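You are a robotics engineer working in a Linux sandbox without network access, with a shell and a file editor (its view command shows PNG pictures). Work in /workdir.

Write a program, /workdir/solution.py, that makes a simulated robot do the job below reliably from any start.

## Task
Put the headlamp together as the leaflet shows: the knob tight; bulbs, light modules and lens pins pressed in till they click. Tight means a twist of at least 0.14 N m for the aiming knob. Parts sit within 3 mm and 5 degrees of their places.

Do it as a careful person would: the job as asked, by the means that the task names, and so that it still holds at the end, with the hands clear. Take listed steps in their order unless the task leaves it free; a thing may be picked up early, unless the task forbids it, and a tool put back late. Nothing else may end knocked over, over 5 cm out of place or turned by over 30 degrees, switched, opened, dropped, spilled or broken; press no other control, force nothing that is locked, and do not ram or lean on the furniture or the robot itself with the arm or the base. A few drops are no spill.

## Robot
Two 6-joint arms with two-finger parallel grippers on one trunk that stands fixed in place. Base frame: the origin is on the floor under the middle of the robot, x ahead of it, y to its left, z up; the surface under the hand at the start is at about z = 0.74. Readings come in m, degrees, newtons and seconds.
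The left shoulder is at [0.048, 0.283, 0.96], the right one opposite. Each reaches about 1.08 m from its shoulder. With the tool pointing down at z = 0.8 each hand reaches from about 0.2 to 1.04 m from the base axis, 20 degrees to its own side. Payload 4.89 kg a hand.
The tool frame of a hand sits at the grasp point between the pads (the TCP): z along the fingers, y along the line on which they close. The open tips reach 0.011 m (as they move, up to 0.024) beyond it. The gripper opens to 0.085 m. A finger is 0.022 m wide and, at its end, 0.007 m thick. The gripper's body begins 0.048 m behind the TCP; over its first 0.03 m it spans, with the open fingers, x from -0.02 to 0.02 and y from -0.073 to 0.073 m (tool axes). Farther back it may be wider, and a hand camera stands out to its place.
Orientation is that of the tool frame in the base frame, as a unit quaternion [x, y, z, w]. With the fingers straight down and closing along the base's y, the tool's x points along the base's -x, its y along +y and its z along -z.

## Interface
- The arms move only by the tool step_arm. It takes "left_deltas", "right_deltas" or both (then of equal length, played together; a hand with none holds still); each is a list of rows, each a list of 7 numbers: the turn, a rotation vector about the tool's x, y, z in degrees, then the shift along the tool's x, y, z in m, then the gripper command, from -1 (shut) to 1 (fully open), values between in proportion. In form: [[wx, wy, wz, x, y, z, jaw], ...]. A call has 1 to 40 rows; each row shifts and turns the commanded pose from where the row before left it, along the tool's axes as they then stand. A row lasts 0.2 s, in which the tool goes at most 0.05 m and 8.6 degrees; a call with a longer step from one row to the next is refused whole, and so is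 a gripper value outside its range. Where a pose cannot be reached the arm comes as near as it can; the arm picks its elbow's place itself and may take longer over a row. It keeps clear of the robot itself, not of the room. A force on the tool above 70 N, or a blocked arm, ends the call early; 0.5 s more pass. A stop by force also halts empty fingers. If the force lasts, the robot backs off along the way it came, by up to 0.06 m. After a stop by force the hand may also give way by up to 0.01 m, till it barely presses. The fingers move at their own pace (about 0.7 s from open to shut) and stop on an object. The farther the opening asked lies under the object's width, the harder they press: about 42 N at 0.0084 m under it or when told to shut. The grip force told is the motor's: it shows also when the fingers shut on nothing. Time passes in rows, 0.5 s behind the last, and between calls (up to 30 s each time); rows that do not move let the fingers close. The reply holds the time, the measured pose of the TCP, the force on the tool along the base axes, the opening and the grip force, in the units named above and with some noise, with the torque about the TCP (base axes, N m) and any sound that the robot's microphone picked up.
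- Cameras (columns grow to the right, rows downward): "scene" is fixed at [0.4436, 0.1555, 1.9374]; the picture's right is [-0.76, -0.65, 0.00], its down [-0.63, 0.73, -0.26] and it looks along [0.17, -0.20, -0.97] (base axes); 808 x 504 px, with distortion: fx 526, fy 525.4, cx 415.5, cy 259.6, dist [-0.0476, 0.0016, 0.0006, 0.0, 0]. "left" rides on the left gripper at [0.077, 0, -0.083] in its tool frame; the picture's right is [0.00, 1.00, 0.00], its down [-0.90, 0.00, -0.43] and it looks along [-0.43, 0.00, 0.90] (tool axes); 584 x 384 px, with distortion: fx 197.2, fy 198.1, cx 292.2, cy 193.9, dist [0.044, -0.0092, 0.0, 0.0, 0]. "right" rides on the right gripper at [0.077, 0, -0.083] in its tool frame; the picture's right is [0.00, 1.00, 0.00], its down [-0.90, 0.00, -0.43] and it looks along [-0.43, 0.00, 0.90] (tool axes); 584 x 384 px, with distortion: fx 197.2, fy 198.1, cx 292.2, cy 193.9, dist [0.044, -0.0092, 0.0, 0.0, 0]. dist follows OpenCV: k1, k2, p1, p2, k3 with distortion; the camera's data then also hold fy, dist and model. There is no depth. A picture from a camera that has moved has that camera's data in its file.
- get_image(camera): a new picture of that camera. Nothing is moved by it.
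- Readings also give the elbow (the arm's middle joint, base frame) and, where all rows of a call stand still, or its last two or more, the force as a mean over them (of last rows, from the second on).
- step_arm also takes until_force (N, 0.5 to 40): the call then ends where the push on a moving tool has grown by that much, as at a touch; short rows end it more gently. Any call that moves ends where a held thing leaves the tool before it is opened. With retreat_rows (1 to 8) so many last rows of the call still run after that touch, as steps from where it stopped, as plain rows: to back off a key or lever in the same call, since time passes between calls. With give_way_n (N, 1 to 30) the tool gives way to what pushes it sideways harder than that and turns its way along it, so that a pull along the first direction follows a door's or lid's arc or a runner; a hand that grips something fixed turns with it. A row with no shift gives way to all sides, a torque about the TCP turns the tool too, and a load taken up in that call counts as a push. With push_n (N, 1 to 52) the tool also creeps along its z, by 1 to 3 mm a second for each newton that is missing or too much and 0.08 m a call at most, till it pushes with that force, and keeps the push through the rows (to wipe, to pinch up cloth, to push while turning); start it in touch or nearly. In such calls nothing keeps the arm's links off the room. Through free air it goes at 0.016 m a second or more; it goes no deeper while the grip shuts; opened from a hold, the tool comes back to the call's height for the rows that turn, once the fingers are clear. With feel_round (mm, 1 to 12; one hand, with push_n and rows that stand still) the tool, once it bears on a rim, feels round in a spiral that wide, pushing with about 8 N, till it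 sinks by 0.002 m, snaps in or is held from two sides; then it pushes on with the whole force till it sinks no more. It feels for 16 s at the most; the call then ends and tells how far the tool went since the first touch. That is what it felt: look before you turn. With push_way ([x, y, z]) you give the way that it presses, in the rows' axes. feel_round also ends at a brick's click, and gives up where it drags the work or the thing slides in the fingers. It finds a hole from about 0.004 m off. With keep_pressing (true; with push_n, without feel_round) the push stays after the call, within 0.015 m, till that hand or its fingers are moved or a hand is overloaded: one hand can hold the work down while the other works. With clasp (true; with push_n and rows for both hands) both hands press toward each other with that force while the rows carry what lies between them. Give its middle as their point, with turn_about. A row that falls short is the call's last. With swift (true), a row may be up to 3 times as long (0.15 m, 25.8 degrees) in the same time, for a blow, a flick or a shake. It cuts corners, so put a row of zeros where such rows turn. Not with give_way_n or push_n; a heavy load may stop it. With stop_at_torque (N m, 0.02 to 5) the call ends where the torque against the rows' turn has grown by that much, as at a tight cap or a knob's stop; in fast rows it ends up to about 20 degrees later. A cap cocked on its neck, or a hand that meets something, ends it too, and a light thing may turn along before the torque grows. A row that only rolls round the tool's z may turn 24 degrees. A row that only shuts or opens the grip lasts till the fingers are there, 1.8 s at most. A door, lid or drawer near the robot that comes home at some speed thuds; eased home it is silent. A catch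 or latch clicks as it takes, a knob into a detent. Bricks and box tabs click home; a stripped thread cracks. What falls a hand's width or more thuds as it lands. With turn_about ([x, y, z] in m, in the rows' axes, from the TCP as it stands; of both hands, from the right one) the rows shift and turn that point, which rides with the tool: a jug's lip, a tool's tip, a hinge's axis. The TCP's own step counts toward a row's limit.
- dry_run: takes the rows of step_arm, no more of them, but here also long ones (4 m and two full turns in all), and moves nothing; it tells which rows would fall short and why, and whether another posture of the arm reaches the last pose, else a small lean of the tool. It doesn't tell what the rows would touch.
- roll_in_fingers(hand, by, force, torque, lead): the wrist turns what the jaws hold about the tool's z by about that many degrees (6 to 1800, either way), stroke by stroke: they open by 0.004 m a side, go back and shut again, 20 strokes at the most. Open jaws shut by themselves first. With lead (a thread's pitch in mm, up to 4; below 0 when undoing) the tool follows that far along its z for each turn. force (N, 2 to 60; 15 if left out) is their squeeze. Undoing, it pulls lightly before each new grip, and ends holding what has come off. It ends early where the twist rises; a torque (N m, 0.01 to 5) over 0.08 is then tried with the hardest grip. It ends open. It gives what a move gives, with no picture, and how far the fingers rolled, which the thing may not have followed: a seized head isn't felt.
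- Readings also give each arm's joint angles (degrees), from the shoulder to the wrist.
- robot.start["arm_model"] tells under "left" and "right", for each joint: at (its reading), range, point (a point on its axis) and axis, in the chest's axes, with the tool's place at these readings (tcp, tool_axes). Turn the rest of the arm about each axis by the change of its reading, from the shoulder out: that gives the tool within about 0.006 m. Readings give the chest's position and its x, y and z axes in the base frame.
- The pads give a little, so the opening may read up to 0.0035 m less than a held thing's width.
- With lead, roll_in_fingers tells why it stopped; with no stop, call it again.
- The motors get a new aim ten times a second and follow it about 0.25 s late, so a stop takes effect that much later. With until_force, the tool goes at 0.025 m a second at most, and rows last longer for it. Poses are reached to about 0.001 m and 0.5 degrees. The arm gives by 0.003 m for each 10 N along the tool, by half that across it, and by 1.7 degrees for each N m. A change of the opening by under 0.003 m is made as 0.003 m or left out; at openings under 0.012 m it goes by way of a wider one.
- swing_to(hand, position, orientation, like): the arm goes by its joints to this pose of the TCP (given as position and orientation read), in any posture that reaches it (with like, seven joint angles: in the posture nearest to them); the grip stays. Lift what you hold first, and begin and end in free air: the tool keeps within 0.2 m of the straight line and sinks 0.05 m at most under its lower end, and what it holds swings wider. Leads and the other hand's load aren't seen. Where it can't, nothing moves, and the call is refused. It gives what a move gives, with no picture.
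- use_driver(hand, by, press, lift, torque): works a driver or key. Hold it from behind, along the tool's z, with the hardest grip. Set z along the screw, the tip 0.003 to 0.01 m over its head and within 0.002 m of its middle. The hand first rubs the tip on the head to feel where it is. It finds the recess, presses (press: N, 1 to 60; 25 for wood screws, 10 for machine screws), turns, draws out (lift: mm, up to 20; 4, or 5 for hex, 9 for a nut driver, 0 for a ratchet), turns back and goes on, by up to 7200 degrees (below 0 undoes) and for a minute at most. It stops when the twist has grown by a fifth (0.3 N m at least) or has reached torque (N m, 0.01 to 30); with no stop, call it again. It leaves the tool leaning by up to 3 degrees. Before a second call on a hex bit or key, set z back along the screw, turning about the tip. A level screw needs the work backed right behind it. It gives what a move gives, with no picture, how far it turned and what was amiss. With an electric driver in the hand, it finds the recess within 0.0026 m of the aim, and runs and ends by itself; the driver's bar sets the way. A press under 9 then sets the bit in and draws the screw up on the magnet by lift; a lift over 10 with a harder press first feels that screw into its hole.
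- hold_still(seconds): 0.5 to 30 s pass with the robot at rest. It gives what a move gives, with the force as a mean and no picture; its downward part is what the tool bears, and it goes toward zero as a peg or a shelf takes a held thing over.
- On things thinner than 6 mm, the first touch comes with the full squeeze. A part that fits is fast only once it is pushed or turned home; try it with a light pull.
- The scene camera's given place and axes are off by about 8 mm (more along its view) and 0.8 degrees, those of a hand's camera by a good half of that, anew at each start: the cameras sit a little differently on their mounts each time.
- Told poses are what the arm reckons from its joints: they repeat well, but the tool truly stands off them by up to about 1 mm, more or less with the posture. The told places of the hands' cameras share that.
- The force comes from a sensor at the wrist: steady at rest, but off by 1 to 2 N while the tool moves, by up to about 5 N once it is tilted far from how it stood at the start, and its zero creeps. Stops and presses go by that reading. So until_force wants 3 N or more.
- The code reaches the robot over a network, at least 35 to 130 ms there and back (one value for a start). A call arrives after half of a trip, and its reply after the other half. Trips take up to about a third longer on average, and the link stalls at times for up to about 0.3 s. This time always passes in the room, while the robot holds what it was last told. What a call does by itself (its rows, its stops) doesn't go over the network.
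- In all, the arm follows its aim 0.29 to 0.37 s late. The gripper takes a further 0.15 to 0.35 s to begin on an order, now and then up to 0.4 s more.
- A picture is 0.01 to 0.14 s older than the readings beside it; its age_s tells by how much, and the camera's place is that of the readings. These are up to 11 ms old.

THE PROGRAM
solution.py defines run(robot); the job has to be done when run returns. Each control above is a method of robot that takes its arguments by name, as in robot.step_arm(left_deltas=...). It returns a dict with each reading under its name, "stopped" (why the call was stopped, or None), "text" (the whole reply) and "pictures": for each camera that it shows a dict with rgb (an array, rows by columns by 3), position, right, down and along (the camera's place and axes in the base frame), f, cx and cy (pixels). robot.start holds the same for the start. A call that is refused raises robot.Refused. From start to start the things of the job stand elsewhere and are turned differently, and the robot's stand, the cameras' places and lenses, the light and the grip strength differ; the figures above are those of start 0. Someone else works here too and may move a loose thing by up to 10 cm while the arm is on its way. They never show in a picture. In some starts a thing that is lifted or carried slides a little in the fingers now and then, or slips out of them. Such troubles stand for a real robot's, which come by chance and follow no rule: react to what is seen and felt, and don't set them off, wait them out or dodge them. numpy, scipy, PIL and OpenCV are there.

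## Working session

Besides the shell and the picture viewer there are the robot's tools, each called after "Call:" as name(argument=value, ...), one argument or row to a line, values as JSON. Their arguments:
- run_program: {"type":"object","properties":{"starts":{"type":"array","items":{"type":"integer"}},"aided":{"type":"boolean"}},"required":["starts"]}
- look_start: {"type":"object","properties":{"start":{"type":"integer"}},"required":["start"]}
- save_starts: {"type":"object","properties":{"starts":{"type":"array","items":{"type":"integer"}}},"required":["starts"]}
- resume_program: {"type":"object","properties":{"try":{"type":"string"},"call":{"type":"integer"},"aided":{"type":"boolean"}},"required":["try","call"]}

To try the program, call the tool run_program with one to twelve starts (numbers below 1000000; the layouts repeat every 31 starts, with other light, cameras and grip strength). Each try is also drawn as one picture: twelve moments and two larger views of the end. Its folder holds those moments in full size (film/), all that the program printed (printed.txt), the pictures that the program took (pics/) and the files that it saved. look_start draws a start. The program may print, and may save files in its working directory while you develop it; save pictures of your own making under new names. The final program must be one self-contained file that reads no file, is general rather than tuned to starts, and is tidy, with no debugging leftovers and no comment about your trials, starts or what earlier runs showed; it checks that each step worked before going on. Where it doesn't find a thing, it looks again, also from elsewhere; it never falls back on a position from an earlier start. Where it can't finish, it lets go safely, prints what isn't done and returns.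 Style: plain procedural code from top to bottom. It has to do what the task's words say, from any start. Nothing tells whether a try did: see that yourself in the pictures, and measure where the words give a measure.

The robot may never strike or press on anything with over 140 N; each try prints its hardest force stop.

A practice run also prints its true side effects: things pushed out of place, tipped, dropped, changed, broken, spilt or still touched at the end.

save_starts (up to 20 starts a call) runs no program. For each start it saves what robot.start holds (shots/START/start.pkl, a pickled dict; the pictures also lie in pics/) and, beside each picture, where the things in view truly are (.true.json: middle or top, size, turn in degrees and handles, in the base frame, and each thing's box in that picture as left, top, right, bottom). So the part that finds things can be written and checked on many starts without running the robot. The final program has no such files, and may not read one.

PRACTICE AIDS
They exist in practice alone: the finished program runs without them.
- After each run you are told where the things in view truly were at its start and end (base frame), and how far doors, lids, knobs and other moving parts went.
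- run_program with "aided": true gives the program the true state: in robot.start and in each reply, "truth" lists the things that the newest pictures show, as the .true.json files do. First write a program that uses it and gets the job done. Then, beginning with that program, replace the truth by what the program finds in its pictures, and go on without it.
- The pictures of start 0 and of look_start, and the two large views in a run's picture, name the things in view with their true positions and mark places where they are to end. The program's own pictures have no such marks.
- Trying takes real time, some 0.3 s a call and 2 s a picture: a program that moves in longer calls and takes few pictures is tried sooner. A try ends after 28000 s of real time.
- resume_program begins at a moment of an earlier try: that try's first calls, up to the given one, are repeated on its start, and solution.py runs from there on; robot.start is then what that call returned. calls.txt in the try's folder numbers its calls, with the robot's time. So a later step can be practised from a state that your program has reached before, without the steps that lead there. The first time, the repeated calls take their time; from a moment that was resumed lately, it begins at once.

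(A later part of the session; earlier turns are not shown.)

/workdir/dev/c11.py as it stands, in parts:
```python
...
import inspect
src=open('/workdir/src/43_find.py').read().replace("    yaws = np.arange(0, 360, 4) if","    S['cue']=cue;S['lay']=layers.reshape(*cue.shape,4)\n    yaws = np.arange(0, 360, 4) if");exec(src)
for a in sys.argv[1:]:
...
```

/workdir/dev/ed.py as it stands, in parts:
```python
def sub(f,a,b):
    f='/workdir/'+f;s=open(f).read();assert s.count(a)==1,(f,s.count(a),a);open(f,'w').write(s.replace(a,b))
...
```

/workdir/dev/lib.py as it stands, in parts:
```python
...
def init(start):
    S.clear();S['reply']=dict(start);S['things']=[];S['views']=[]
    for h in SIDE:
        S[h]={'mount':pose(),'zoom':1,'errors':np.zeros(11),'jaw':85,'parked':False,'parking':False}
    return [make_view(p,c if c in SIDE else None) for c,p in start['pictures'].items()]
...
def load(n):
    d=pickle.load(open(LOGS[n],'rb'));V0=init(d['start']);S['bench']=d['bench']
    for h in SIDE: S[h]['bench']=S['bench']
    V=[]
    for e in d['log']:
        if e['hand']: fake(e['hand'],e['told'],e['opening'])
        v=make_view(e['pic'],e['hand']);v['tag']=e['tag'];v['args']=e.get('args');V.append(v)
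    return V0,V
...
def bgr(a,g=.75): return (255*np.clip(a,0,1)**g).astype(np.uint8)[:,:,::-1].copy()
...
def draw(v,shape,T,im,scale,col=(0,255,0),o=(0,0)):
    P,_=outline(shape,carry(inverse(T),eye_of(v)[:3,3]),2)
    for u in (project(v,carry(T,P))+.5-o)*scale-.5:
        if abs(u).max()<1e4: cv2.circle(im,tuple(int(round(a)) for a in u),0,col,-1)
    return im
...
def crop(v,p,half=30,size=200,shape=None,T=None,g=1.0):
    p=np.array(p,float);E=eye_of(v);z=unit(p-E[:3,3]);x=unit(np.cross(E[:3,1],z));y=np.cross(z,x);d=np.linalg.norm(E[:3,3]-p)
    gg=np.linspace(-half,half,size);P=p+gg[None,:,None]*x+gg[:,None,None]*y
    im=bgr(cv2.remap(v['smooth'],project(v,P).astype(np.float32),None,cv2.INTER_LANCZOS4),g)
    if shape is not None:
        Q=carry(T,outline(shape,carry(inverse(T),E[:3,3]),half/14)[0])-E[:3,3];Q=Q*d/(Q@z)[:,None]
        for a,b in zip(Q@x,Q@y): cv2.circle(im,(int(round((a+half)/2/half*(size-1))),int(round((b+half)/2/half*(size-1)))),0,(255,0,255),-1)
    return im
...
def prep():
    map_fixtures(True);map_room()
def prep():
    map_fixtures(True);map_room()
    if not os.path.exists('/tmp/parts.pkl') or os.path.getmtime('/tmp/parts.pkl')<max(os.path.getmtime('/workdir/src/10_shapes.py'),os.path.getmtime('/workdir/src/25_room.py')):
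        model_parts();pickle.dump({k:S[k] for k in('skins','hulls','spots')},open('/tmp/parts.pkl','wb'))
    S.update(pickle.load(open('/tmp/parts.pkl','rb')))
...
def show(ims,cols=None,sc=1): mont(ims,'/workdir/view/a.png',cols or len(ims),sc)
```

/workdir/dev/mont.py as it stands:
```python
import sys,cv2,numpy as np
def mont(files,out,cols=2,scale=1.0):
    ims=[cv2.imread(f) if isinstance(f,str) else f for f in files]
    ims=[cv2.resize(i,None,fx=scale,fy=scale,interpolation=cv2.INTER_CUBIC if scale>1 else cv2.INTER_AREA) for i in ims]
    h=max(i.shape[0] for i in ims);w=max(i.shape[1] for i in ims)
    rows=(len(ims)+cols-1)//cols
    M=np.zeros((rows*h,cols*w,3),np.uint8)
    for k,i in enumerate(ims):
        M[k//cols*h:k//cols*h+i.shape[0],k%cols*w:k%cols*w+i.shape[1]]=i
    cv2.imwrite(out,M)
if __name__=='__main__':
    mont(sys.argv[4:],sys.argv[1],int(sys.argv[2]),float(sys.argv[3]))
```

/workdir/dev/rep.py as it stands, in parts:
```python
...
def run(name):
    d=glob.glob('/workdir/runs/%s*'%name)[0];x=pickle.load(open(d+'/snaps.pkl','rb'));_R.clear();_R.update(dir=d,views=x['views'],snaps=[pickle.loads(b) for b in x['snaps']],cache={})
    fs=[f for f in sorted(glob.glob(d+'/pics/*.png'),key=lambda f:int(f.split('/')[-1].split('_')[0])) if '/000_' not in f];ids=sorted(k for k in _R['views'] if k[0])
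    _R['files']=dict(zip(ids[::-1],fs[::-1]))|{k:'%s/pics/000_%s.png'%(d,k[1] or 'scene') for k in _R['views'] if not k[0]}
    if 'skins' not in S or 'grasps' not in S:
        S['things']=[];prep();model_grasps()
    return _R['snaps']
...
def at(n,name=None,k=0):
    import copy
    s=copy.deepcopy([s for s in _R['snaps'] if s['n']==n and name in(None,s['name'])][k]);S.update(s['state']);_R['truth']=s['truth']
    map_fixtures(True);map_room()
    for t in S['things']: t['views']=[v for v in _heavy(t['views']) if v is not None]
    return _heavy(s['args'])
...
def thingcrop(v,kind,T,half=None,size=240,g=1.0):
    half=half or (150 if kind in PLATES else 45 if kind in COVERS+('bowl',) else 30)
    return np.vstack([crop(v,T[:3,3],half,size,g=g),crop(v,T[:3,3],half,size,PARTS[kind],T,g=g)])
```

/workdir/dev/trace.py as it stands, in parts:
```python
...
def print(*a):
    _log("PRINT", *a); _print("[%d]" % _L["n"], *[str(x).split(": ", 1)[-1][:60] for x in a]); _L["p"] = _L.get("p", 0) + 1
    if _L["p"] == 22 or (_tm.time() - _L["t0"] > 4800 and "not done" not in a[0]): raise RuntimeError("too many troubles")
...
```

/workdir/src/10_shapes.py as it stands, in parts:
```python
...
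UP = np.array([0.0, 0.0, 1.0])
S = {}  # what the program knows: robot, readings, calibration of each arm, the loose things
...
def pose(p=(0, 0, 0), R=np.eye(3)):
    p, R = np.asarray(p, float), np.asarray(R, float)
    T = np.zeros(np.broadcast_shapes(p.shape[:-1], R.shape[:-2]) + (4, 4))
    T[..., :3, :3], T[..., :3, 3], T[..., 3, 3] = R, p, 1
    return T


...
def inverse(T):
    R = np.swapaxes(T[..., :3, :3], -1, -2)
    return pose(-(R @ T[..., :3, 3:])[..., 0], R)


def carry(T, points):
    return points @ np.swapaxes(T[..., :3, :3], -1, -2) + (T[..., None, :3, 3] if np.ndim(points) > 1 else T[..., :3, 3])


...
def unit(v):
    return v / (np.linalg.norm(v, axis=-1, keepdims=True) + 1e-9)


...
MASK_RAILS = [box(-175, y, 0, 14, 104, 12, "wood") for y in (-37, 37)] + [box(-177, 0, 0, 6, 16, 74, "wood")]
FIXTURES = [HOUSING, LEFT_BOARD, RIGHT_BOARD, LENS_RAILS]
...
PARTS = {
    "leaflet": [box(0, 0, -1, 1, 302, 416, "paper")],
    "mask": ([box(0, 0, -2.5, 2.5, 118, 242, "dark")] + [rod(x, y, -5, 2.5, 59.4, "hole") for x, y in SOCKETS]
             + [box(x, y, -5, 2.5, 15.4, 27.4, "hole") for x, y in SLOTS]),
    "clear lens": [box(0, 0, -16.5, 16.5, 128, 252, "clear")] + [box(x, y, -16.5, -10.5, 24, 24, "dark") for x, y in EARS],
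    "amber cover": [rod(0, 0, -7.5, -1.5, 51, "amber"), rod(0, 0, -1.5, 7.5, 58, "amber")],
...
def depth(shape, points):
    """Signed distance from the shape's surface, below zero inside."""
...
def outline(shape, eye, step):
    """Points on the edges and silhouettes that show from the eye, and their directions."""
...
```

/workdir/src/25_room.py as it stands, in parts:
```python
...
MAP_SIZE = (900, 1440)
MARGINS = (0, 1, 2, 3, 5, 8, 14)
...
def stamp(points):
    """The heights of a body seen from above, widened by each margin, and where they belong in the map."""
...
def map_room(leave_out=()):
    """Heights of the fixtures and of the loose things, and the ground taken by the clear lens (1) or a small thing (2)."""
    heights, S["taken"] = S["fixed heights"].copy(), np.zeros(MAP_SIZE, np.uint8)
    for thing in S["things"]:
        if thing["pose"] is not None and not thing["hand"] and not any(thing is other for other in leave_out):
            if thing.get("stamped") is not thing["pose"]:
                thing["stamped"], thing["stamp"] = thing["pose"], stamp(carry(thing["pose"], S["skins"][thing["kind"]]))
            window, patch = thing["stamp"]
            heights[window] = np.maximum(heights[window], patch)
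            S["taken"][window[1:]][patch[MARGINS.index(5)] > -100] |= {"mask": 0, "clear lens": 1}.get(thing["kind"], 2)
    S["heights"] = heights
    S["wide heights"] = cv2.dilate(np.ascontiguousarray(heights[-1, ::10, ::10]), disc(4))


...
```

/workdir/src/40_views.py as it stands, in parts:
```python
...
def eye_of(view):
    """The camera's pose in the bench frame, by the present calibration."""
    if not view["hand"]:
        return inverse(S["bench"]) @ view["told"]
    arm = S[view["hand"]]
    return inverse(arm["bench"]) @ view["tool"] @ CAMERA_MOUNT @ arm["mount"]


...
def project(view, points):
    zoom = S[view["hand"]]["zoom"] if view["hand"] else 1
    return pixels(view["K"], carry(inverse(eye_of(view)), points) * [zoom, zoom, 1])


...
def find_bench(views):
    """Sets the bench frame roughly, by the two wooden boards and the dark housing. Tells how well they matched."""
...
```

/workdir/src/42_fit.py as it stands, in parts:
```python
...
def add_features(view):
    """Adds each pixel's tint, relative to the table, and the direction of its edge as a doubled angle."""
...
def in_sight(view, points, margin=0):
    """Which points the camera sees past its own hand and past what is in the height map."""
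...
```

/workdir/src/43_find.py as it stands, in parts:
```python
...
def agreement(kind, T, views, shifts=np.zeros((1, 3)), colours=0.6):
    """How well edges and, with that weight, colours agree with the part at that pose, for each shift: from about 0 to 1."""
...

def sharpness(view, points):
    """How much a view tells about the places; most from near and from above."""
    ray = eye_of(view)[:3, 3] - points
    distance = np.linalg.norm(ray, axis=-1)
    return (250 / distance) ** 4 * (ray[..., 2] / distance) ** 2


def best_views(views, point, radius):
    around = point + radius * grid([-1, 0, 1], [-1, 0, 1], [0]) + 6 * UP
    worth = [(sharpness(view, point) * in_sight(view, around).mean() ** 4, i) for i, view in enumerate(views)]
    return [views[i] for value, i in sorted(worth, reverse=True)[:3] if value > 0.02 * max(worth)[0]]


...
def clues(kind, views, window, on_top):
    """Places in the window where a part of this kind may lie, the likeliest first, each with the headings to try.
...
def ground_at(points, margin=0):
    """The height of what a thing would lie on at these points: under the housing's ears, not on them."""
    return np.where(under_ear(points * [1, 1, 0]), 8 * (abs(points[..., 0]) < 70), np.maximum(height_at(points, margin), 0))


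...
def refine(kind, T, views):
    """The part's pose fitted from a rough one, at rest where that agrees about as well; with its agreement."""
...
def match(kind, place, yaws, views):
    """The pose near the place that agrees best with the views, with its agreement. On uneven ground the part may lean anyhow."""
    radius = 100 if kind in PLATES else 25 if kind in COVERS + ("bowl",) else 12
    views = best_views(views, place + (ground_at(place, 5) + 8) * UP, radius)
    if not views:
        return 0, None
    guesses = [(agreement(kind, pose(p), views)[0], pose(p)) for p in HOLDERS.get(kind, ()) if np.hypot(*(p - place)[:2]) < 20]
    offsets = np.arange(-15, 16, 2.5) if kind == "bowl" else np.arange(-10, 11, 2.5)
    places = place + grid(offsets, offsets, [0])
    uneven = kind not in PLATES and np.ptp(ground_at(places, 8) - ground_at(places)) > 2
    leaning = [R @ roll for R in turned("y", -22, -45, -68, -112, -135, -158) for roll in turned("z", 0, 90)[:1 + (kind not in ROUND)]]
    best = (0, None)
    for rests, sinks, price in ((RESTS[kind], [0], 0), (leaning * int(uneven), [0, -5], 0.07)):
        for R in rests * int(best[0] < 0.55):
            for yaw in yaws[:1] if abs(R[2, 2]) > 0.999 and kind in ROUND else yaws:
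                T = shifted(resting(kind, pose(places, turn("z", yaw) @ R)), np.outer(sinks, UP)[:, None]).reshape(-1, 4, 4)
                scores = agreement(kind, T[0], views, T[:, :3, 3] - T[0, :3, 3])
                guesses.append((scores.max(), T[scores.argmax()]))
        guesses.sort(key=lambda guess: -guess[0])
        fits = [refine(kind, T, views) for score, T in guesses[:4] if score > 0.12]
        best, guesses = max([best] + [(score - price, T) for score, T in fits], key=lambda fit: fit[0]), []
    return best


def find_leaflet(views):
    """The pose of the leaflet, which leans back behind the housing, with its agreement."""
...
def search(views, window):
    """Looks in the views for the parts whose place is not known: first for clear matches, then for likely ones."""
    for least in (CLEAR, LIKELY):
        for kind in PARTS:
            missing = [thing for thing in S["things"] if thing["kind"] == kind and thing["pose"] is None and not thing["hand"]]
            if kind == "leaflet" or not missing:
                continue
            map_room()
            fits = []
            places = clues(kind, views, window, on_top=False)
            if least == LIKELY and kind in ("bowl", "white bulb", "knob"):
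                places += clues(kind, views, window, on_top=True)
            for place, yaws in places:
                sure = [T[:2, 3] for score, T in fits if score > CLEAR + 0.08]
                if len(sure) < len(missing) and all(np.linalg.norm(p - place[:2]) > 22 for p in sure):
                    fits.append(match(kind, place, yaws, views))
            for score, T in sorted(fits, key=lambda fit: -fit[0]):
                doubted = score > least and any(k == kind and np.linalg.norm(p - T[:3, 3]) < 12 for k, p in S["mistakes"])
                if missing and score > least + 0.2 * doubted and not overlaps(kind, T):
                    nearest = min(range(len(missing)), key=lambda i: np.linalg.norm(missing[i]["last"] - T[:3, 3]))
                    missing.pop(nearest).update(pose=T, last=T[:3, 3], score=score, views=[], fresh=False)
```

View /workdir/view/a.png

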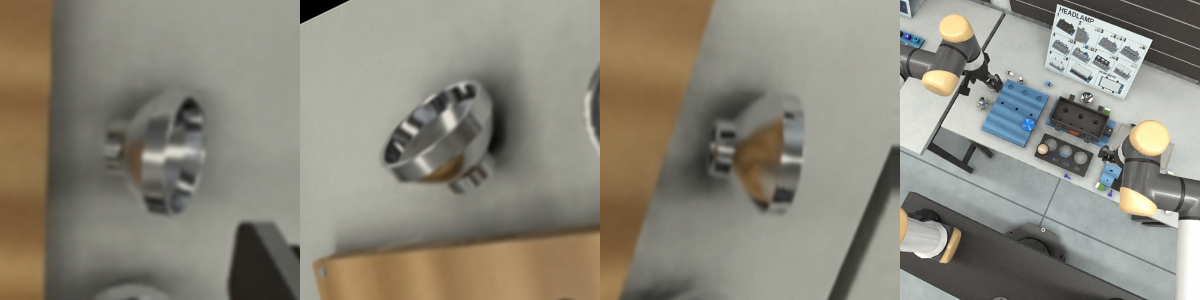

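```bash
cd /workdir && cat src/40_views.py dev/lib.py; ls runs | tr '\n' ' '
```

```text
# ---------------------------------------------------------------- pictures

# How far off may be: the camera's turn and shift on its mount, its zoom, the bench's shift and turn.
ARM_SPREAD = np.array([0.6, 0.6, 0.6, 4, 4, 8, 0.004, 30, 30, 0.3, 3])


def camera_pose(picture):
    axes = np.array([picture["right"], picture["down"], picture["along"]], float).T
    return pose(np.array(picture["position"]) * 1000, Rotation.from_matrix(axes).as_matrix())


def make_view(picture, hand):
    """An undistorted picture with the pixels marked that the hand itself leaves free."""
    K = np.array([[picture["f"], 0, picture["cx"]], [0, picture["fy"], picture["cy"]], [0, 0, 1]], float)
    height, width = picture["rgb"].shape[:2]
    u, v = cv2.initUndistortRectifyMap(K, np.array(picture["dist"], float), None, K, (width, height), cv2.CV_32FC1)
    rgb = cv2.remap(picture["rgb"].astype(np.float32) / 255, u, v, cv2.INTER_CUBIC, borderMode=cv2.BORDER_REPLICATE)
    view = {"hand": hand, "K": K, "smooth": cv2.GaussianBlur(np.clip(rgb, 0.004, 1), (0, 0), 0.7), "told": camera_pose(picture)}
    free = ((u > 1) & (u < width - 2) & (v > 1) & (v < height - 2)).astype(np.uint8)
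    if hand:
        view["tool"] = pose(told_tool(hand)[:3, 3], (view["told"] @ inverse(CAMERA_MOUNT))[:3, :3])
        y, z = opening(hand) / 2, tip(opening(hand))
        blocks = [grid([-12, 12], [y - 0.5, y + 8], [z - 38, z + 1]), grid([-9, 9], [y, y + 14], [z - 38, z - 5]),
                  grid([-15, 15], [y - 1, y + 34], [z - 56, z - 37]), grid([-9, 9], [y + 20, 69], [-95, z - 48]),
                  np.r_[grid([-21, 21], [y - 1, y + 15], [z - 44]), grid([-21, 21], [5, 22], [-85])],
                  grid([-17, 17], [0, 30], [-100, -47])]
        mount = CAMERA_MOUNT @ S[hand]["mount"]
        for block in blocks:
            for side in (-1, 1):
                corners = pixels(K, carry(inverse(mount), block * [1, side, 1]))
                cv2.fillConvexPoly(free, cv2.convexHull(np.round(corners).astype(np.int32)), 0)
        free = cv2.erode(free, np.ones((5, 5), np.uint8))
    view["free"] = free
    return view


def eye_of(view):
    """The camera's pose in the bench frame, by the present calibration."""
    if not view["hand"]:
        return inverse(S["bench"]) @ view["told"]
    arm = S[view["hand"]]
    return inverse(arm["bench"]) @ view["tool"] @ CAMERA_MOUNT @ arm["mount"]


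def pixels(K, points):
    return points[..., :2] / np.maximum(points[..., 2:], 1) * [K[0, 0], K[1, 1]] + K[:2, 2]


def project(view, points):
    zoom = S[view["hand"]]["zoom"] if view["hand"] else 1
    return pixels(view["K"], carry(inverse(eye_of(view)), points) * [zoom, zoom, 1])


def sample(image, uv, outside=0):
    flat = uv.reshape(-1, 2).astype(np.float32)
    flat = np.r_[flat, np.zeros((200 - len(flat) % 200, 2), np.float32)].reshape(-1, 200, 2)
    values = cv2.remap(image, flat, None, cv2.INTER_LINEAR, borderValue=(outside,) * 4)
    return values.reshape(-1, *image.shape[2:])[:uv[..., 0].size].reshape(uv.shape[:-1] + image.shape[2:])


def find_bench(views):
    """Sets the bench frame roughly, by the two wooden boards and the dark housing. Tells how well they matched."""
    S["bench"] = pose([0, 0, 740])
    for hand in SIDE:
        S[hand]["bench"] = S["bench"]
    xs, ys = np.arange(0, 1400, 5), np.arange(-1200, 1200, 5)
    cells = grid(xs, ys, [18])
    sums, weights = np.zeros((len(cells), 2)), np.full(len(cells), 0.3)
    for view in views:
        rgb = view["smooth"] / np.median(view["smooth"][view["free"] > 0], axis=0)
        red, green, blue = rgb.transpose(2, 0, 1)
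        wood = np.clip((red - blue) / (red + blue) / 0.2, 0, 1) * (abs(2 * green - red - blue) < 0.4 * (red - blue))
        light = rgb.mean(2) / np.percentile(rgb.mean(2)[view["free"] > 0], 75)
        uv = project(view, cells)
        seen = sample(view["free"], uv)
        sums += seen[:, None] * sample(np.dstack([wood, np.clip((0.65 - light) / 0.2, 0, 1)]).astype(np.float32), uv)
        weights += seen
    maps = (sums / weights[:, None]).reshape(len(xs), len(ys), 2).astype(np.float32)
    offsets = np.arange(-450, 451, 5)
    best = (-1, None)
    for yaw in np.arange(-90, 90, 1.5):
        points = grid(offsets, offsets, [15]) @ turn("z", yaw)
        score = 0
        for shape, channel in (([LEFT_BOARD[0]], 0), ([RIGHT_BOARD[0]], 0), ([HOUSING[1]], 1)):
            d = depth(shape, points).reshape(len(offsets), -1)
            inside, around = d < 0, (d > 3) & (d < 30)
            kernel = (inside / inside.sum() - around / around.sum()).astype(np.float32)
            score = score + cv2.filter2D(maps[..., channel], -1, kernel, borderType=cv2.BORDER_CONSTANT) / 3
        i, j = np.unravel_index(score.argmax(), score.shape)
        if score[i, j] > best[0]:
            best = (score[i, j], pose([xs[i], ys[j], 740], turn("z", yaw)))
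    S["bench"] = S["left"]["bench"] = S["right"]["bench"] = best[1]
    return best[0]


def match_edges(view, shape, T, span, step):
    """For points on the shape's outline: the points, normals in the picture, places of the nearest edges, and weights."""
    eye = eye_of(view)
    points, ways = outline(shape, carry(inverse(T), eye[:3, 3]), step)
    world = carry(T, points)
    uv = project(view, world)
    along = unit(project(view, carry(T, points + ways)) - uv)
    normal = along[:, ::-1] * [1, -1]
    s = np.arange(-span - 2, span + 2.01, 0.5)
    lines = uv[:, None] + s[:, None] * normal[:, None]
    profile = sum(sample(view["smooth"], lines + k * along[:, None]) for k in (-0.8, 0, 0.8)) / 3
    slope = np.linalg.norm(profile[:, 2:] - profile[:, :-2], axis=2)
    contrast = slope / np.sqrt(np.linalg.norm(profile[:, 1:-1], axis=2) + 1e-4)
    peak = (slope[:, 1:-1] >= slope[:, :-2]) & (slope[:, 1:-1] > slope[:, 2:])
    merit = np.sqrt(contrast[:, 1:-1]) * peak * np.exp(-0.5 * (s[2:-2] / (0.6 * span + 0.5)) ** 2)
    rows, i = np.arange(len(uv)), merit.argmax(1) + 1
    before, at, after = slope[rows, i - 1], slope[rows, i], slope[rows, i + 1]
    offset = np.clip(s[i + 1] + 0.25 * (before - after) / np.minimum(before - 2 * at + after, -1e-9), -span, span)
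    weight = np.clip((contrast[rows, i] - 0.012) / 0.03, 0, 1) * (merit.max(1) > 0)
    weight *= sample(view["free"], uv) * (carry(inverse(eye), world)[:, 2] > 30)
    keep = weight > 0
    return points[keep], normal[keep], ((uv * normal).sum(1) + offset)[keep], weight[keep]


def robust_step(residuals, weight, spread, start, scale):
    """One robust Gauss-Newton step; the unknowns stand at start and are expected within spread of zero."""
    n = len(spread)
    r = residuals(np.zeros(n))
    J = np.array([(residuals(d) - r) / 0.02 for d in np.diag(spread) * 0.02]).T
    x = np.zeros(n)
    for _ in range(8):
        w = weight / (1 + ((r + J @ x) / scale) ** 2)
        x = -np.linalg.solve(J.T @ (J * w[:, None]) + np.eye(n), J.T @ (w * r) + start / spread)
    return x * spread, r + J @ x


def fit_arm(hand, views, errors, spans, step):
    """Fits the camera's mount and the bench's place in this arm's reckoning to the fixtures; with the misfit in pixels."""
    arm = S[hand]

    def apply(x):
        arm["errors"], arm["mount"], arm["zoom"] = x, pose(x[3:6], twist(x[:3])), 1 + x[6]
        arm["bench"] = S["bench"] @ pose(x[7:10], turn("z", x[10]))

    def residuals(dx):
        apply(errors + dx)
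        return np.concatenate([(project(view, m[0]) * m[1]).sum(1) - m[2] for view, m in matches])

    for span in spans:
        apply(errors)
        matches = [(view, match_edges(view, shape, pose(), span, step)) for view in views for shape in FIXTURES]
        dx, misfit = robust_step(residuals, np.concatenate([m[3] for _, m in matches]), ARM_SPREAD, errors, span / 5)
        errors = errors + dx
    apply(errors)
    return np.minimum(abs(misfit), 1).mean(), errors


def calibrate(hand, views, tries):
    """Fits an arm to all its views, from several first guesses."""
    views = [view for view in views if view["hand"] == hand]
    random = np.random.default_rng(0)
    best = (np.inf, S[hand]["errors"])
    guesses = [best[1], np.r_[np.zeros(7), S[OTHER[hand]]["errors"][7:]]]
    for attempt in range(tries):
        scatter = random.normal(size=11) * [0.2, 0.2, 0.2, 2, 2, 5, 0, 3, 3, 0, 0.7]
        guess = guesses[attempt] if attempt < 2 else scatter + best[1] * (attempt % 2)
        best = min(best, fit_arm(hand, views, guess, (8, 6, 4, 3, 2), 10), key=lambda fit: fit[0])
    return fit_arm(hand, views, best[1], (3, 2, 1.5), 4)[0]


import glob,pickle,sys,time,json,os
sys.path.insert(0,'/workdir/dev')
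from mont import mont
for f in sorted(glob.glob('/workdir/src/[0-8]*.py')): exec(compile(open(f).read(),f,'exec'))
np.set_printoptions(precision=2,suppress=True,linewidth=170)
def init(start):
    S.clear();S['reply']=dict(start);S['things']=[];S['views']=[]
    for h in SIDE:
        S[h]={'mount':pose(),'zoom':1,'errors':np.zeros(11),'jaw':85,'parked':False,'parking':False}
    return [make_view(p,c if c in SIDE else None) for c,p in start['pictures'].items()]
def fake(h,T,w):
    S['reply'][h+'_position']=T[:3,3]/1000;S['reply'][h+'_orientation']=Rotation.from_matrix(T[:3,:3]).as_quat();S['reply'][h+'_opening']=w/1000
LOGS={int(f.split('start')[-1].split('/')[0]):f for f in sorted(glob.glob('/workdir/runs/01[456]_*/log.pkl'))}
def load(n):
    d=pickle.load(open(LOGS[n],'rb'));V0=init(d['start']);S['bench']=d['bench']
    for h in SIDE: S[h]['bench']=S['bench']
    V=[]
    for e in d['log']:
        if e['hand']: fake(e['hand'],e['told'],e['opening'])
        v=make_view(e['pic'],e['hand']);v['tag']=e['tag'];v['args']=e.get('args');V.append(v)
    return V0,V
def truth(n):
    out={}
    for f in glob.glob(f'/workdir/shots/{n%31}/pics/000_*.true.json'):
        d=json.load(open(f))
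        for t in (d if isinstance(d,list) else d.get('things',d.get('truth',[]))): out[t['name']+str(t['centre'])]=t
    return out
def bgr(a,g=.75): return (255*np.clip(a,0,1)**g).astype(np.uint8)[:,:,::-1].copy()
def ortho(v,x0,x1,y0,y1,z,res):
    xs,ys=np.arange(x1,x0,-res),np.arange(y1,y0,-res);uv=project(v,grid(xs,ys,[z])).reshape(len(xs),len(ys),2).astype(np.float32)
    return cv2.remap(v['smooth'],uv,None,cv2.INTER_CUBIC),cv2.remap(v['free'],uv,None,cv2.INTER_NEAREST)
def draw(v,shape,T,im,scale,col=(0,255,0),o=(0,0)):
    P,_=outline(shape,carry(inverse(T),eye_of(v)[:3,3]),2)
    for u in (project(v,carry(T,P))+.5-o)*scale-.5:
        if abs(u).max()<1e4: cv2.circle(im,tuple(int(round(a)) for a in u),0,col,-1)
    return im
def loadc(n):
    V0,V=load(n);c=pickle.load(open('/workdir/dev/cal.pkl','rb'))[n];S.update(c);S['views']=[v for v in V0+V if v['hand']];return V0,V
def truth_bench(n):
    B=inverse(S['right']['bench']);y0=np.degrees(np.arctan2(B[1,0],B[0,0]));out=[]
    for t in truth(n).values(): out.append((t['name'],carry(B,np.array(t['centre'])*1000.),t['yaw']+y0,t['tilt']))
    return out
def crop(v,p,half=30,size=200,shape=None,T=None,g=1.0):
    p=np.array(p,float);E=eye_of(v);z=unit(p-E[:3,3]);x=unit(np.cross(E[:3,1],z));y=np.cross(z,x);d=np.linalg.norm(E[:3,3]-p)
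    gg=np.linspace(-half,half,size);P=p+gg[None,:,None]*x+gg[:,None,None]*y
    im=bgr(cv2.remap(v['smooth'],project(v,P).astype(np.float32),None,cv2.INTER_LANCZOS4),g)
    if shape is not None:
        Q=carry(T,outline(shape,carry(inverse(T),E[:3,3]),half/14)[0])-E[:3,3];Q=Q*d/(Q@z)[:,None]
        for a,b in zip(Q@x,Q@y): cv2.circle(im,(int(round((a+half)/2/half*(size-1))),int(round((b+half)/2/half*(size-1)))),0,(255,0,255),-1)
    return im
def near_views(p,k,V=None):
    p=np.array(p,float);vs=[v for v in (V or S['views']) if in_sight(v,p[None]+[0,0,8])[0]]
    return sorted(vs,key=lambda v:np.linalg.norm(eye_of(v)[:3,3]-p))[:k]
def prep():
    map_fixtures(True);map_room()
def prep():
    map_fixtures(True);map_room()
    if not os.path.exists('/tmp/parts.pkl') or os.path.getmtime('/tmp/parts.pkl')<max(os.path.getmtime('/workdir/src/10_shapes.py'),os.path.getmtime('/workdir/src/25_room.py')):
        model_parts();pickle.dump({k:S[k] for k in('skins','hulls','spots')},open('/tmp/parts.pkl','wb'))
    S.update(pickle.load(open('/tmp/parts.pkl','rb')))
NAMES={'headlamp mask':'mask','polished headlamp lens':'clear lens','reflector bowl':'bowl','running light module':'light module'}
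def vs_truth(kind,T,tr):
    c=[t for t in tr if NAMES.get(t[0],t[0])==kind]
    if not c: return ''
    t=min(c,key=lambda t:np.linalg.norm(t[1]-T[:3,3]));d=T[:3,3]-t[1]
    return 'err %s tilt %d/%d'%(d.round(1),np.degrees(np.arccos(T[2,2])),t[3]) if np.linalg.norm(d)<25 else '--'
def show(ims,cols=None,sc=1): mont(ims,'/workdir/view/a.png',cols or len(ims),sc)
002_start1 004_start3 005_start5 006_start5 007_start5 008_start5 009_start5 010_start5 011_start5 012_start5 013_start5 014_start22 014_start30 014_start9 015_start0 015_start10 015_start12 015_start16 015_start19 015_start2 015_start28 015_start3 015_start4 016_start5 017_start1 017_start5 017_start7 018_start13 018_start14 018_start5 018_start6 018_start8 019_start10 019_start14 019_start18 019_start19 019_start22 019_start24 019_start3 019_start30 019_start5 019_start9 020_start14 020_start22 020_start3 020_start5 020_start6 020_start9 021_start10 021_start11 021_start16 021_start18 021_start19 021_start22 
```

```bash
cd /workdir && cat > /tmp/a.py <<'E'
exec(open('dev/lib.py').read())
ims=[];res={}
for n in range(31):
    st=pickle.load(open(f'shots/{n}/start.pkl','rb'))
    V=init(st);find_bench(V);prep()
    for v in V: add_features(v)
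    sc=[v for v in V if not v['hand']]
    t=time.time();s,T=find_leaflet(sc)
    res[n]=(S['bench'],T)
    print(n,round(s,2),T[:3,3].round(),round(np.degrees(np.arctan2(-T[0,1],T[1,1])),1),round(np.degrees(np.arccos(T[2,2])),1),round(time.time()-t,1))
    im=draw(sc[0],PARTS['leaflet'],T,bgr(sc[0]['smooth'],1),1,(255,0,255))
    im=cv2.dilate(im,np.ones((1,1)))
    c=project(sc[0],T[None,:3,3])[0].astype(int);im=cv2.copyMakeBorder(im,200,200,200,200,0)
    ims.append(cv2.resize(im[c[1]+200-130:c[1]+200+130,c[0]+200-130:c[0]+200+130],(200,200),interpolation=cv2.INTER_AREA))
show(ims,8)
E
OMP_NUM_THREADS=2 python3 /tmp/a.py
```

```text
0 0.65 [290. -39. 139.] 2.6 59.5 0.7
1 0.77 [240.  14. 145.] 5.6 61.4 0.6
2 0.76 [248.  33. 141.] -5.5 61.7 0.6
3 0.66 [268.  -5. 139.] -1.0 61.3 0.4
4 0.55 [258. -29. 134.] -5.9 59.9 0.4
5 0.73 [269. -60. 139.] -3.3 61.3 0.5
6 0.76 [260. -15. 136.] -1.6 61.8 0.8
7 0.76 [269. -36. 141.] 0.1 61.3 0.4
8 0.64 [271. -83. 136.] 1.3 61.1 0.5
9 0.76 [272. -15. 136.] 1.1 60.8 0.7
10 0.69 [256. -40. 140.] -0.5 60.4 0.7
11 0.76 [256.  39. 134.] -2.1 61.3 0.7
12 0.78 [283. -24. 133.] 0.3 60.7 0.7
13 0.61 [262.   2. 136.] 1.4 61.2 0.5
14 0.52 [257.  -7. 131.] 0.5 61.8 0.8
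15 0.74 [272. -53. 141.] -7.7 59.9 0.7
16 0.55 [255.  23. 138.] -4.4 61.0 0.8
17 0.72 [278.  48. 142.] 2.9 60.3 0.7
18 0.65 [288.  63. 136.] -3.6 57.9 0.7
19 0.62 [299.  44. 138.] -0.5 58.6 0.6
20 0.69 [255. -94. 140.] -2.2 60.2 0.8
21 0.61 [ 272. -118.  143.] -13.9 60.5 0.6
22 0.75 [242. -95. 138.] -5.4 61.1 0.7
23 0.75 [ 273. -123.  142.] 7.1 60.7 0.7
24 0.76 [265. -18. 133.] -0.3 61.4 0.7
25 0.68 [259. -44. 140.] 4.3 60.3 0.8
26 0.77 [268.  32. 137.] 1.9 61.4 0.8
27 0.76 [264. 128. 135.] -6.0 61.6 0.8
28 0.68 [ 259. -129.  136.] 4.1 60.8 0.8
29 0.64 [258.  -5. 140.] 4.2 59.8 0.8
30 0.45 [264.  73. 135.] -2.2 60.8 0.8
```

View /workdir/view/a.png

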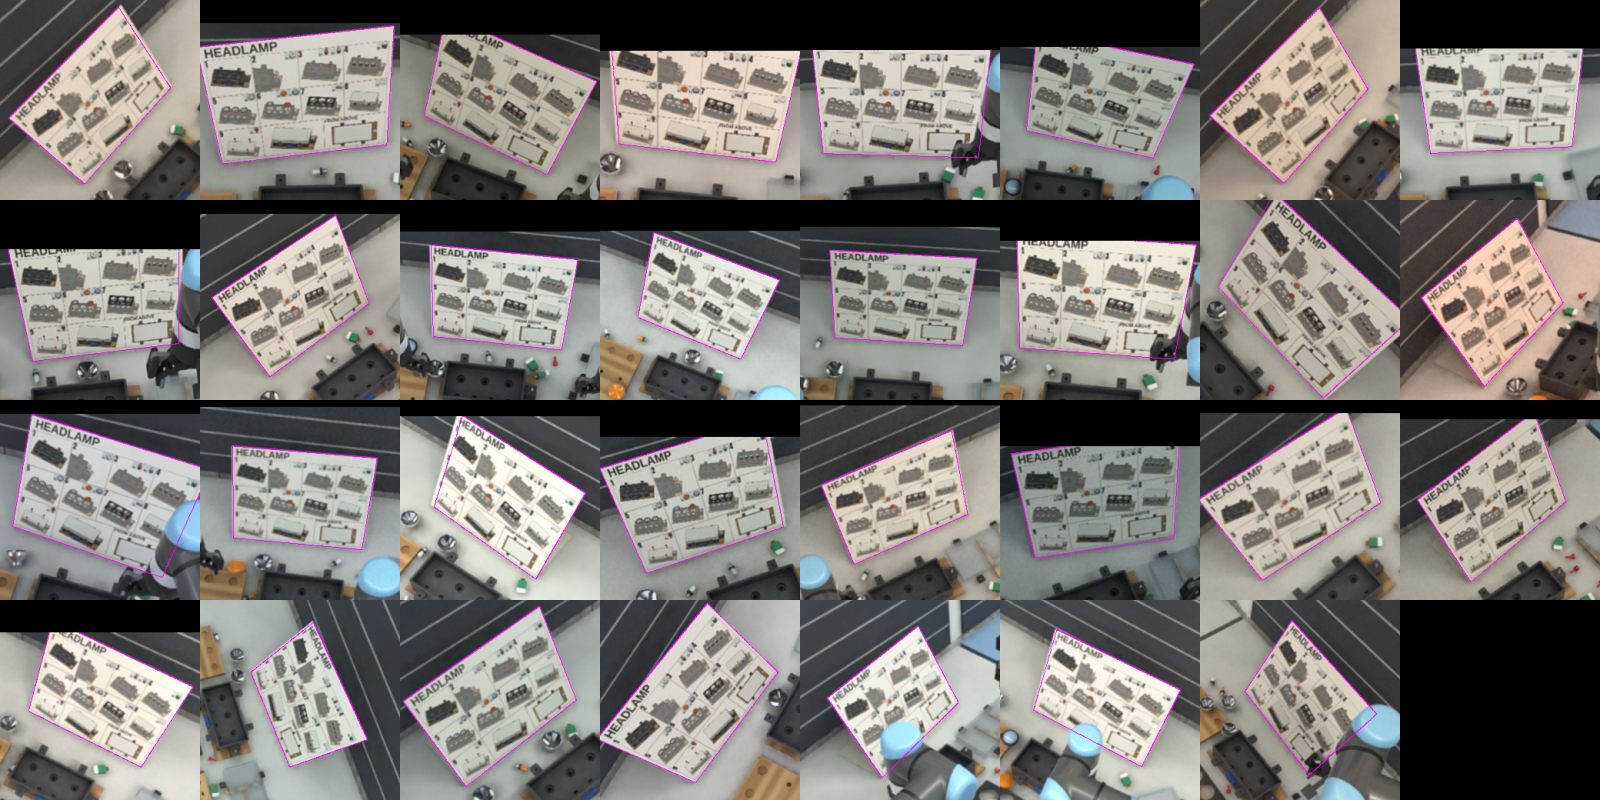

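```bash
cd /workdir && cat > /tmp/a.py <<'E'
exec(open('dev/rep.py').read())
sn=run('021_start11')
views,win=at(33,'search')
s,T=match('bowl',np.array([-99,447,0.]),np.arange(0,360,20),views)
ims=[]
for v in best_views(views,np.array([-99,447,20.]),25):
    ims.append(thingcrop(v,'bowl',T,45,400,g=0.8))
    print([round(agreement('bowl',T,[v],colours=c)[0],2) for c in (0,.6)])
show(ims,3)
E
python3 /tmp/a.py
```

```text
[np.float64(0.31), np.float64(0.29)]
[np.float64(0.53), np.float64(0.5)]
[np.float64(0.27), np.float64(0.24)]
```

View /workdir/view/a.png

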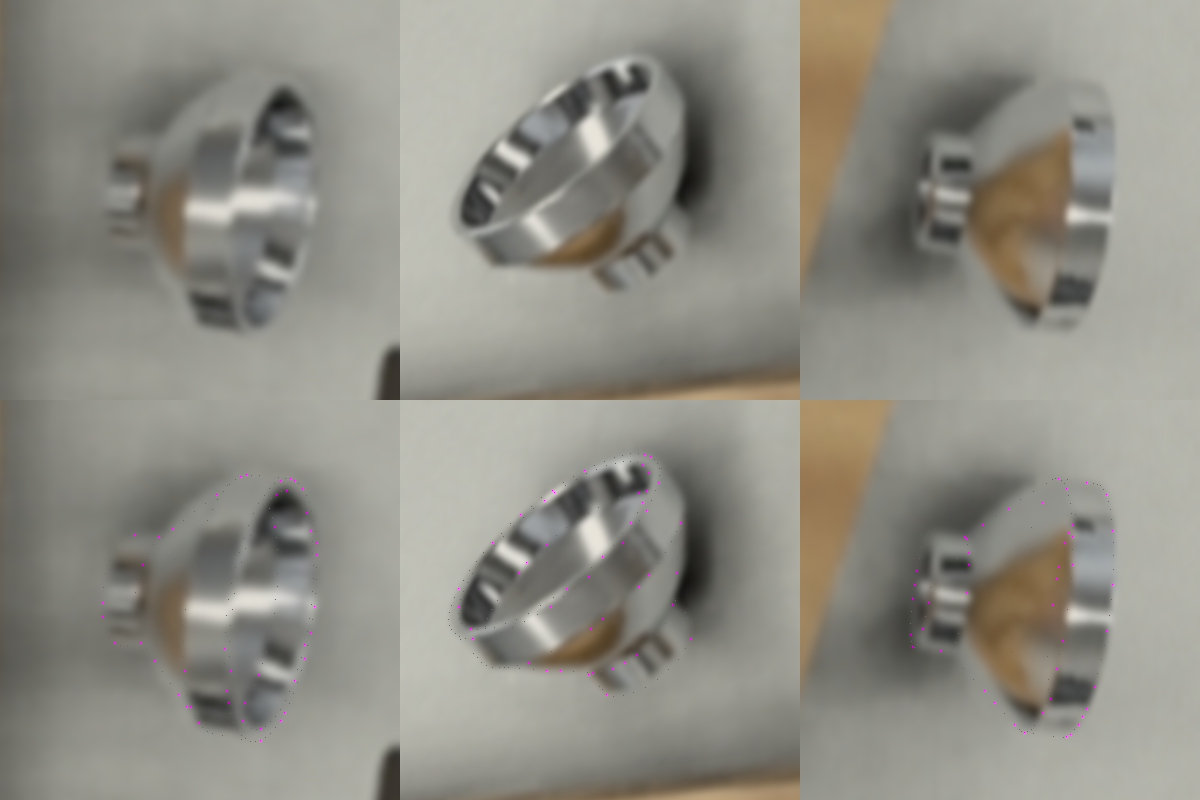

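```bash
cd /workdir && cat dev/ed.py && cp -r src /tmp/src_before_ctx && cat > /tmp/e.py <<'E'
exec(open('dev/ed.py').read())
sub('src/25_room.py','''    heights, S["taken"] = S["fixed heights"].copy(), np.zeros(MAP_SIZE, np.uint8)
    for thing in S["things"]:
        if thing["pose"] is not None and not thing["hand"] and not any(thing is other for other in leave_out):
            if thing.get("stamped") is not thing["pose"]:
                thing["stamped"], thing["stamp"] = thing["pose"], stamp(carry(thing["pose"], S["skins"][thing["kind"]]))
            window, patch = thing["stamp"]
            heights[window] = np.maximum(heights[window], patch)
            S["taken"][window[1:]][patch[MARGINS.index(5)] > -100] |= {"mask": 0, "clear lens": 1}.get(thing["kind"], 2)
''','''    heights, S["taken"] = S["fixed heights"].copy(), np.zeros(MAP_SIZE, np.uint8)
    S["mapped"] = [t for t in S["things"] if t["pose"] is not None and not t["hand"] and not any(t is other for other in leave_out)]
    for thing in S["mapped"]:
        if thing.get("stamped") is not thing["pose"]:
            thing["stamped"], thing["stamp"] = thing["pose"], stamp(carry(thing["pose"], S["skins"][thing["kind"]]))
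        window, patch = thing["stamp"]
        heights[window] = np.maximum(heights[window], patch)
        S["taken"][window[1:]][patch[MARGINS.index(5)] > -100] |= {"mask": 0, "clear lens": 1}.get(thing["kind"], 2)
''')
sub('src/43_find.py','''def sharpness(view, points):''','''def unexplained(view, place):
    """The view without the edges that the fixtures and the mapped things around the place account for."""
    edges, keep = view["edges"], np.ones(view["free"].shape, np.float32)
    for shape, T in [(shape, pose()) for shape in FIXTURES + [MASK_RAILS]] + [(PARTS[t["kind"]], t["pose"]) for t in S["mapped"]]:
        if depth(shape, carry(inverse(T), place)) < 70:
            points, ways = outline(shape, carry(inverse(T), eye_of(view)[:3, 3]), 2)
            near = np.linalg.norm(carry(T, points) - place, axis=1) < 130
            uv = project(view, carry(T, points[near]))
            u, v = unit(project(view, carry(T, (points + ways)[near])) - uv).T
            for aside in (-1.5, 0, 1.5):
                x, y = np.clip(np.round(uv + aside * np.c_[v, -u]), 0, np.array(keep.shape[::-1]) - 1).astype(int).T
                np.minimum.at(keep, (y, x), 1 - np.clip(2 * (unit(edges[y, x]) * np.c_[v * v - u * u, -2 * u * v]).sum(1) - 0.8, 0, 1))
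    return view | {"edges": edges * cv2.erode(keep, np.ones((3, 3), np.uint8))[..., None]}


def sharpness(view, points):''')
E
python3 /tmp/e.py && cat > /tmp/a.py <<'E'
exec(open('dev/rep.py').read())
sn=run('021_start11')
for s in sn:
    if s['name']=='review' and 548<s['n']<680:
        views,th=at(s['n'],'review')
        if th['pose'] is None or th['kind']!='bowl': continue
        T=th['pose'];map_room([th]);t=time.time()
        un=[unexplained(v,T[:3,3]) for v in views];dt=time.time()-t
        y=np.arange(0,360,20)
        a=max(refine('bowl',T,views),match('bowl',T[:3,3]*[1,1,0],y,views),key=lambda f:f[0])
        b=max(refine('bowl',T,un),match('bowl',T[:3,3]*[1,1,0],y,un),key=lambda f:f[0])
        print(s['n'],T[:3,3].round(),'%.2f -> %.2f'%(a[0],b[0]),b[1][:3,3].round(),'%.2f'%dt)
E
OMP_NUM_THREADS=2 python3 /tmp/a.py
```

```text
def sub(f,a,b):
    f='/workdir/'+f;s=open(f).read();assert s.count(a)==1,(f,s.count(a),a);open(f,'w').write(s.replace(a,b))
def between(f,a,b,new):
    f='/workdir/'+f;s=open(f).read();i=s.index(a);j=s.index(b,i+1) if b else len(s);open(f,'w').write(s[:i]+new+s[j:])
550 [201. 215.  20.] 0.36 -> 0.36 [195. 202.  15.] 0.01
567 [194. 200.  20.] 0.38 -> 0.38 [201. 209.  20.] 0.01
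582 [207. 196.  24.] 0.25 -> 0.25 [218. 212.  20.] 0.01
610 [220. 214.  20.] 0.22 -> 0.22 [229. 200.  20.] 0.01
614 [ 83. 285.  27.] 0.13 -> 0.20 [ 91. 283.  27.] 0.01
619 [-85. 106.  13.] 0.21 -> 0.06 [-84.  95.  22.] 0.06Traceback (most recent call last):
  File "/tmp/a.py", line 12, in <module>
    print(s['n'],T[:3,3].round(),'%.2f -> %.2f'%(a[0],b[0]),b[1][:3,3].round(),'%.2f'%dt)
                                                            ~~~~^^^^^^
TypeError: 'NoneType' object is not subscriptable
```

```bash
cd /workdir && cat > /tmp/e.py <<'E'
exec(open('dev/ed.py').read())
sub('src/43_find.py','''    views = best_views(views, place + (ground_at(place, 5) + 8) * UP, radius)
    if not views:
        return 0, None
''','''    middle = place + (ground_at(place, 5) + 8) * UP
    views = [unexplained(view, middle) if kind in PALE else view for view in best_views(views, middle, radius)]
    if not views:
        return 0, None
''')
sub('src/43_find.py','''kind in ("bowl", "white bulb", "knob"):''','''kind in PALE:''')
sub('src/10_shapes.py','''ROUND = ''','''PALE = ("bowl", "white bulb", "knob")
ROUND = ''')
E
python3 /tmp/e.py && cat > /tmp/a.py <<'E'
exec(open('dev/rep.py').read())
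sn=run('021_start11')
P=PALE
for s in sn:
    if s['name']=='search' and 600<s['n']<660:
        views,win=at(s['n'],'search')
        if not any(t['kind']=='bowl' and t['pose'] is None for t in S['things']): continue
        map_room()
        out=[]
        for top in (False,True):
          for p,y in clues('bowl',views,win,top):
            PALE=();a=match('bowl',p,y,views);PALE=P
            if a[0]>0.29:
                b=match('bowl',p,y,views)
                out.append('%s%s %.2f>%.2f'%('T'*top,a[1][:3,3].round().astype(int),a[0],b[0]))
        print(s['n'],len(views),'; '.join(out),flush=True)
        if s['n']>630: break
E
time OMP_NUM_THREADS=2 python3 /tmp/a.py
```

```text
606 11 [-98 447  20] 0.37>0.37; [-98 447  20] 0.37>0.37; [-98 447  20] 0.37>0.37; [231 213  20] 0.44>0.44; [241 207  20] 0.35>0.35; [226 243  20] 0.35>0.35; [220 214  20] 0.55>0.55; T[-98  81  19] 0.46>0.21; T[-76 -87  32] 0.49>0.06; T[-119  -69   53] 0.43>0.08; T[-117   59   46] 0.38>0.13; T[80 58 93] 0.30>0.07; T[-119    3   52] 0.50>0.13; T[-131   -8   34] 0.43>0.00
610 2 [ 72 100  86] 0.33>0.15; [ 73 127  90] 0.34>0.13; [ 84 299  28] 0.40>0.38; [108 100  20] 0.37>0.27; [ 83 338  27] 0.40>0.39; [ 83 285  27] 0.41>0.25
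614 2 [215 229  20] 0.33>0.33; T[-88 169  46] 0.35>0.25; T[-85 106  13] 0.44>0.39
619 2 [-158    0   28] 0.35>0.16; [-222    5   46] 0.42>0.25; [-223   17   45] 0.37>0.26; [-222   72   46] 0.45>0.27; [-222  -38   46] 0.37>0.20; T[-222   64   46] 0.42>0.26; T[-221   86   47] 0.43>0.27; T[-224    5   44] 0.43>0.26; T[ 63 197  38] 0.29>0.00; T[-218   93   50] 0.43>0.08; T[-223    4   45] 0.43>0.27; T[-222  -38   45] 0.37>0.21
623 2 [-159  -72   32] 0.45>0.28; [-111  -50   30] 0.58>0.00; [-108  -63   26] 0.48>0.00; [-127  -13   48] 0.44>0.00; [-147   46   39] 0.39>0.09; [-159  -72   32] 0.45>0.29; [-114  -70   35] 0.30>0.10; [-158   -1   22] 0.38>0.00; [-100  -29   20] 0.34>0.02; [-107    1   27] 0.44>0.00; [-126   31   47] 0.42>0.00; [-107   61   25] 0.43>0.00; T[-102  -59   22] 0.40>0.00; T[-99  76  19] 0.34>0.03; T[-108  -64   25] 0.48>0.00; T[-128   58   49] 0.40>0.00; T[-132   -5   54] 0.43>0.00; T[-108  -55   26] 0.49>0.04; T[-127   29   48] 0.42>0.00; T[-129    4   50] 0.42>0.00; T[-105   81   25] 0.38>0.15; T[-157  -63   18] 0.39>0.16
627 2 [-157  -75   18] 0.39>0.34; [-230 -127   40] 0.40>0.40; [-249 -121   14] 0.41>0.29; [-234  -77   37] 0.41>0.31; T[-90 -62  25] 0.29>0.00; T[-236 -132   30] 0.32>0.31; T[-161 -104   36] 0.32>0.14; T[-157 -102   39] 0.44>0.18; T[ 64 -26  84] 0.49>0.34; T[-233  -81   38] 0.40>0.33; T[66 -9 78] 0.54>0.45
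631 2 [  4 -95  83] 0.35>0.19; [-30 -49  86] 0.36>0.16; [ 20 -92  85] 0.38>0.20; [ 27 -72  71] 0.29>0.17; [-24 -16  94] 0.41>0.00; [-25 -68  93] 0.33>0.15; [ 38 -96  83] 0.32>0.12; [ -35 -120   85] 0.39>0.27; T[ -43 -119   76] 0.42>0.27; T[ -37 -110   82] 0.35>0.26; T[  43 -150   40] 0.32>0.11; T[  4 -95  83] 0.35>0.19; T[ -50 -144   67] 0.54>0.31; T[  15 -134   98] 0.38>0.30
real	7m3.311s
user	7m5.473s
sys	0m1.295s
```

```bash
cd /workdir && cat > /tmp/a.py <<'E'
exec(open('dev/rep.py').read())
sn=run('021_start11')
ims=[];keep=[]
for n,p in ((610,(84,299)),(614,(-85,106)),(627,(-230,-127)),(627,(66,-9)),(631,(-50,-144)),(623,(-159,-72))):
    views,win=at(n,'search');map_room()
    c=sorted(clues('bowl',views,win,False)+clues('bowl',views,win,True),key=lambda c:np.linalg.norm(c[0][:2]-p))[:2]
    s,T=max((match('bowl',q,y,views) for q,y in c),key=lambda f:f[0])
    print(n,round(s,2),T[:3,3].round(),np.degrees(np.arccos(T[2,2])).round(),[round(agreement('bowl',T,[v],colours=0)[0],2) for v in views],[in_sight(v,carry(T,outline(PARTS['bowl'],carry(inverse(T),eye_of(v)[:3,3]),3)[0])).mean().round(2) for v in views])
    keep.append((n,T))
    col=[]
    for v in views:
        im=crop(v,T[:3,3],55,260,PARTS['bowl'],T);col.append(im)
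    ims.append(np.vstack(col))
pickle.dump(keep,open('/tmp/false.pkl','wb'))
show(ims,6)
E
sed -i 's/(size-1)))),0,(255,0,255),-1)/(size-1)))),1,(255,0,255),-1)/' dev/lib.py; time OMP_NUM_THREADS=2 python3 /tmp/a.py
```

```text
610 0.38 [ 88. 310.  33.] 131.0 [np.float64(0.64), np.float64(0.0)] [np.float64(1.0), np.float64(0.0)]
614 0.39 [-84. 107.  14.] 46.0 [np.float64(0.62), np.float64(0.45)] [np.float64(0.7), np.float64(0.94)]
627 0.4 [-230. -127.   40.] 51.0 [np.float64(0.6), np.float64(0.14)] [np.float64(1.0), np.float64(1.0)]
627 0.45 [66. -9. 78.] 157.0 [np.float64(0.31), np.float64(0.71)] [np.float64(0.35), np.float64(0.66)]
631 0.31 [ -40. -142.   73.] 47.0 [np.float64(0.06), np.float64(0.43)] [np.float64(0.19), np.float64(0.74)]
623 0.29 [-156.  -69.   18.] 180.0 [np.float64(0.33), np.float64(0.26)] [np.float64(0.6), np.float64(0.55)]
real	0m26.171s
user	0m26.630s
sys	0m0.560s
```

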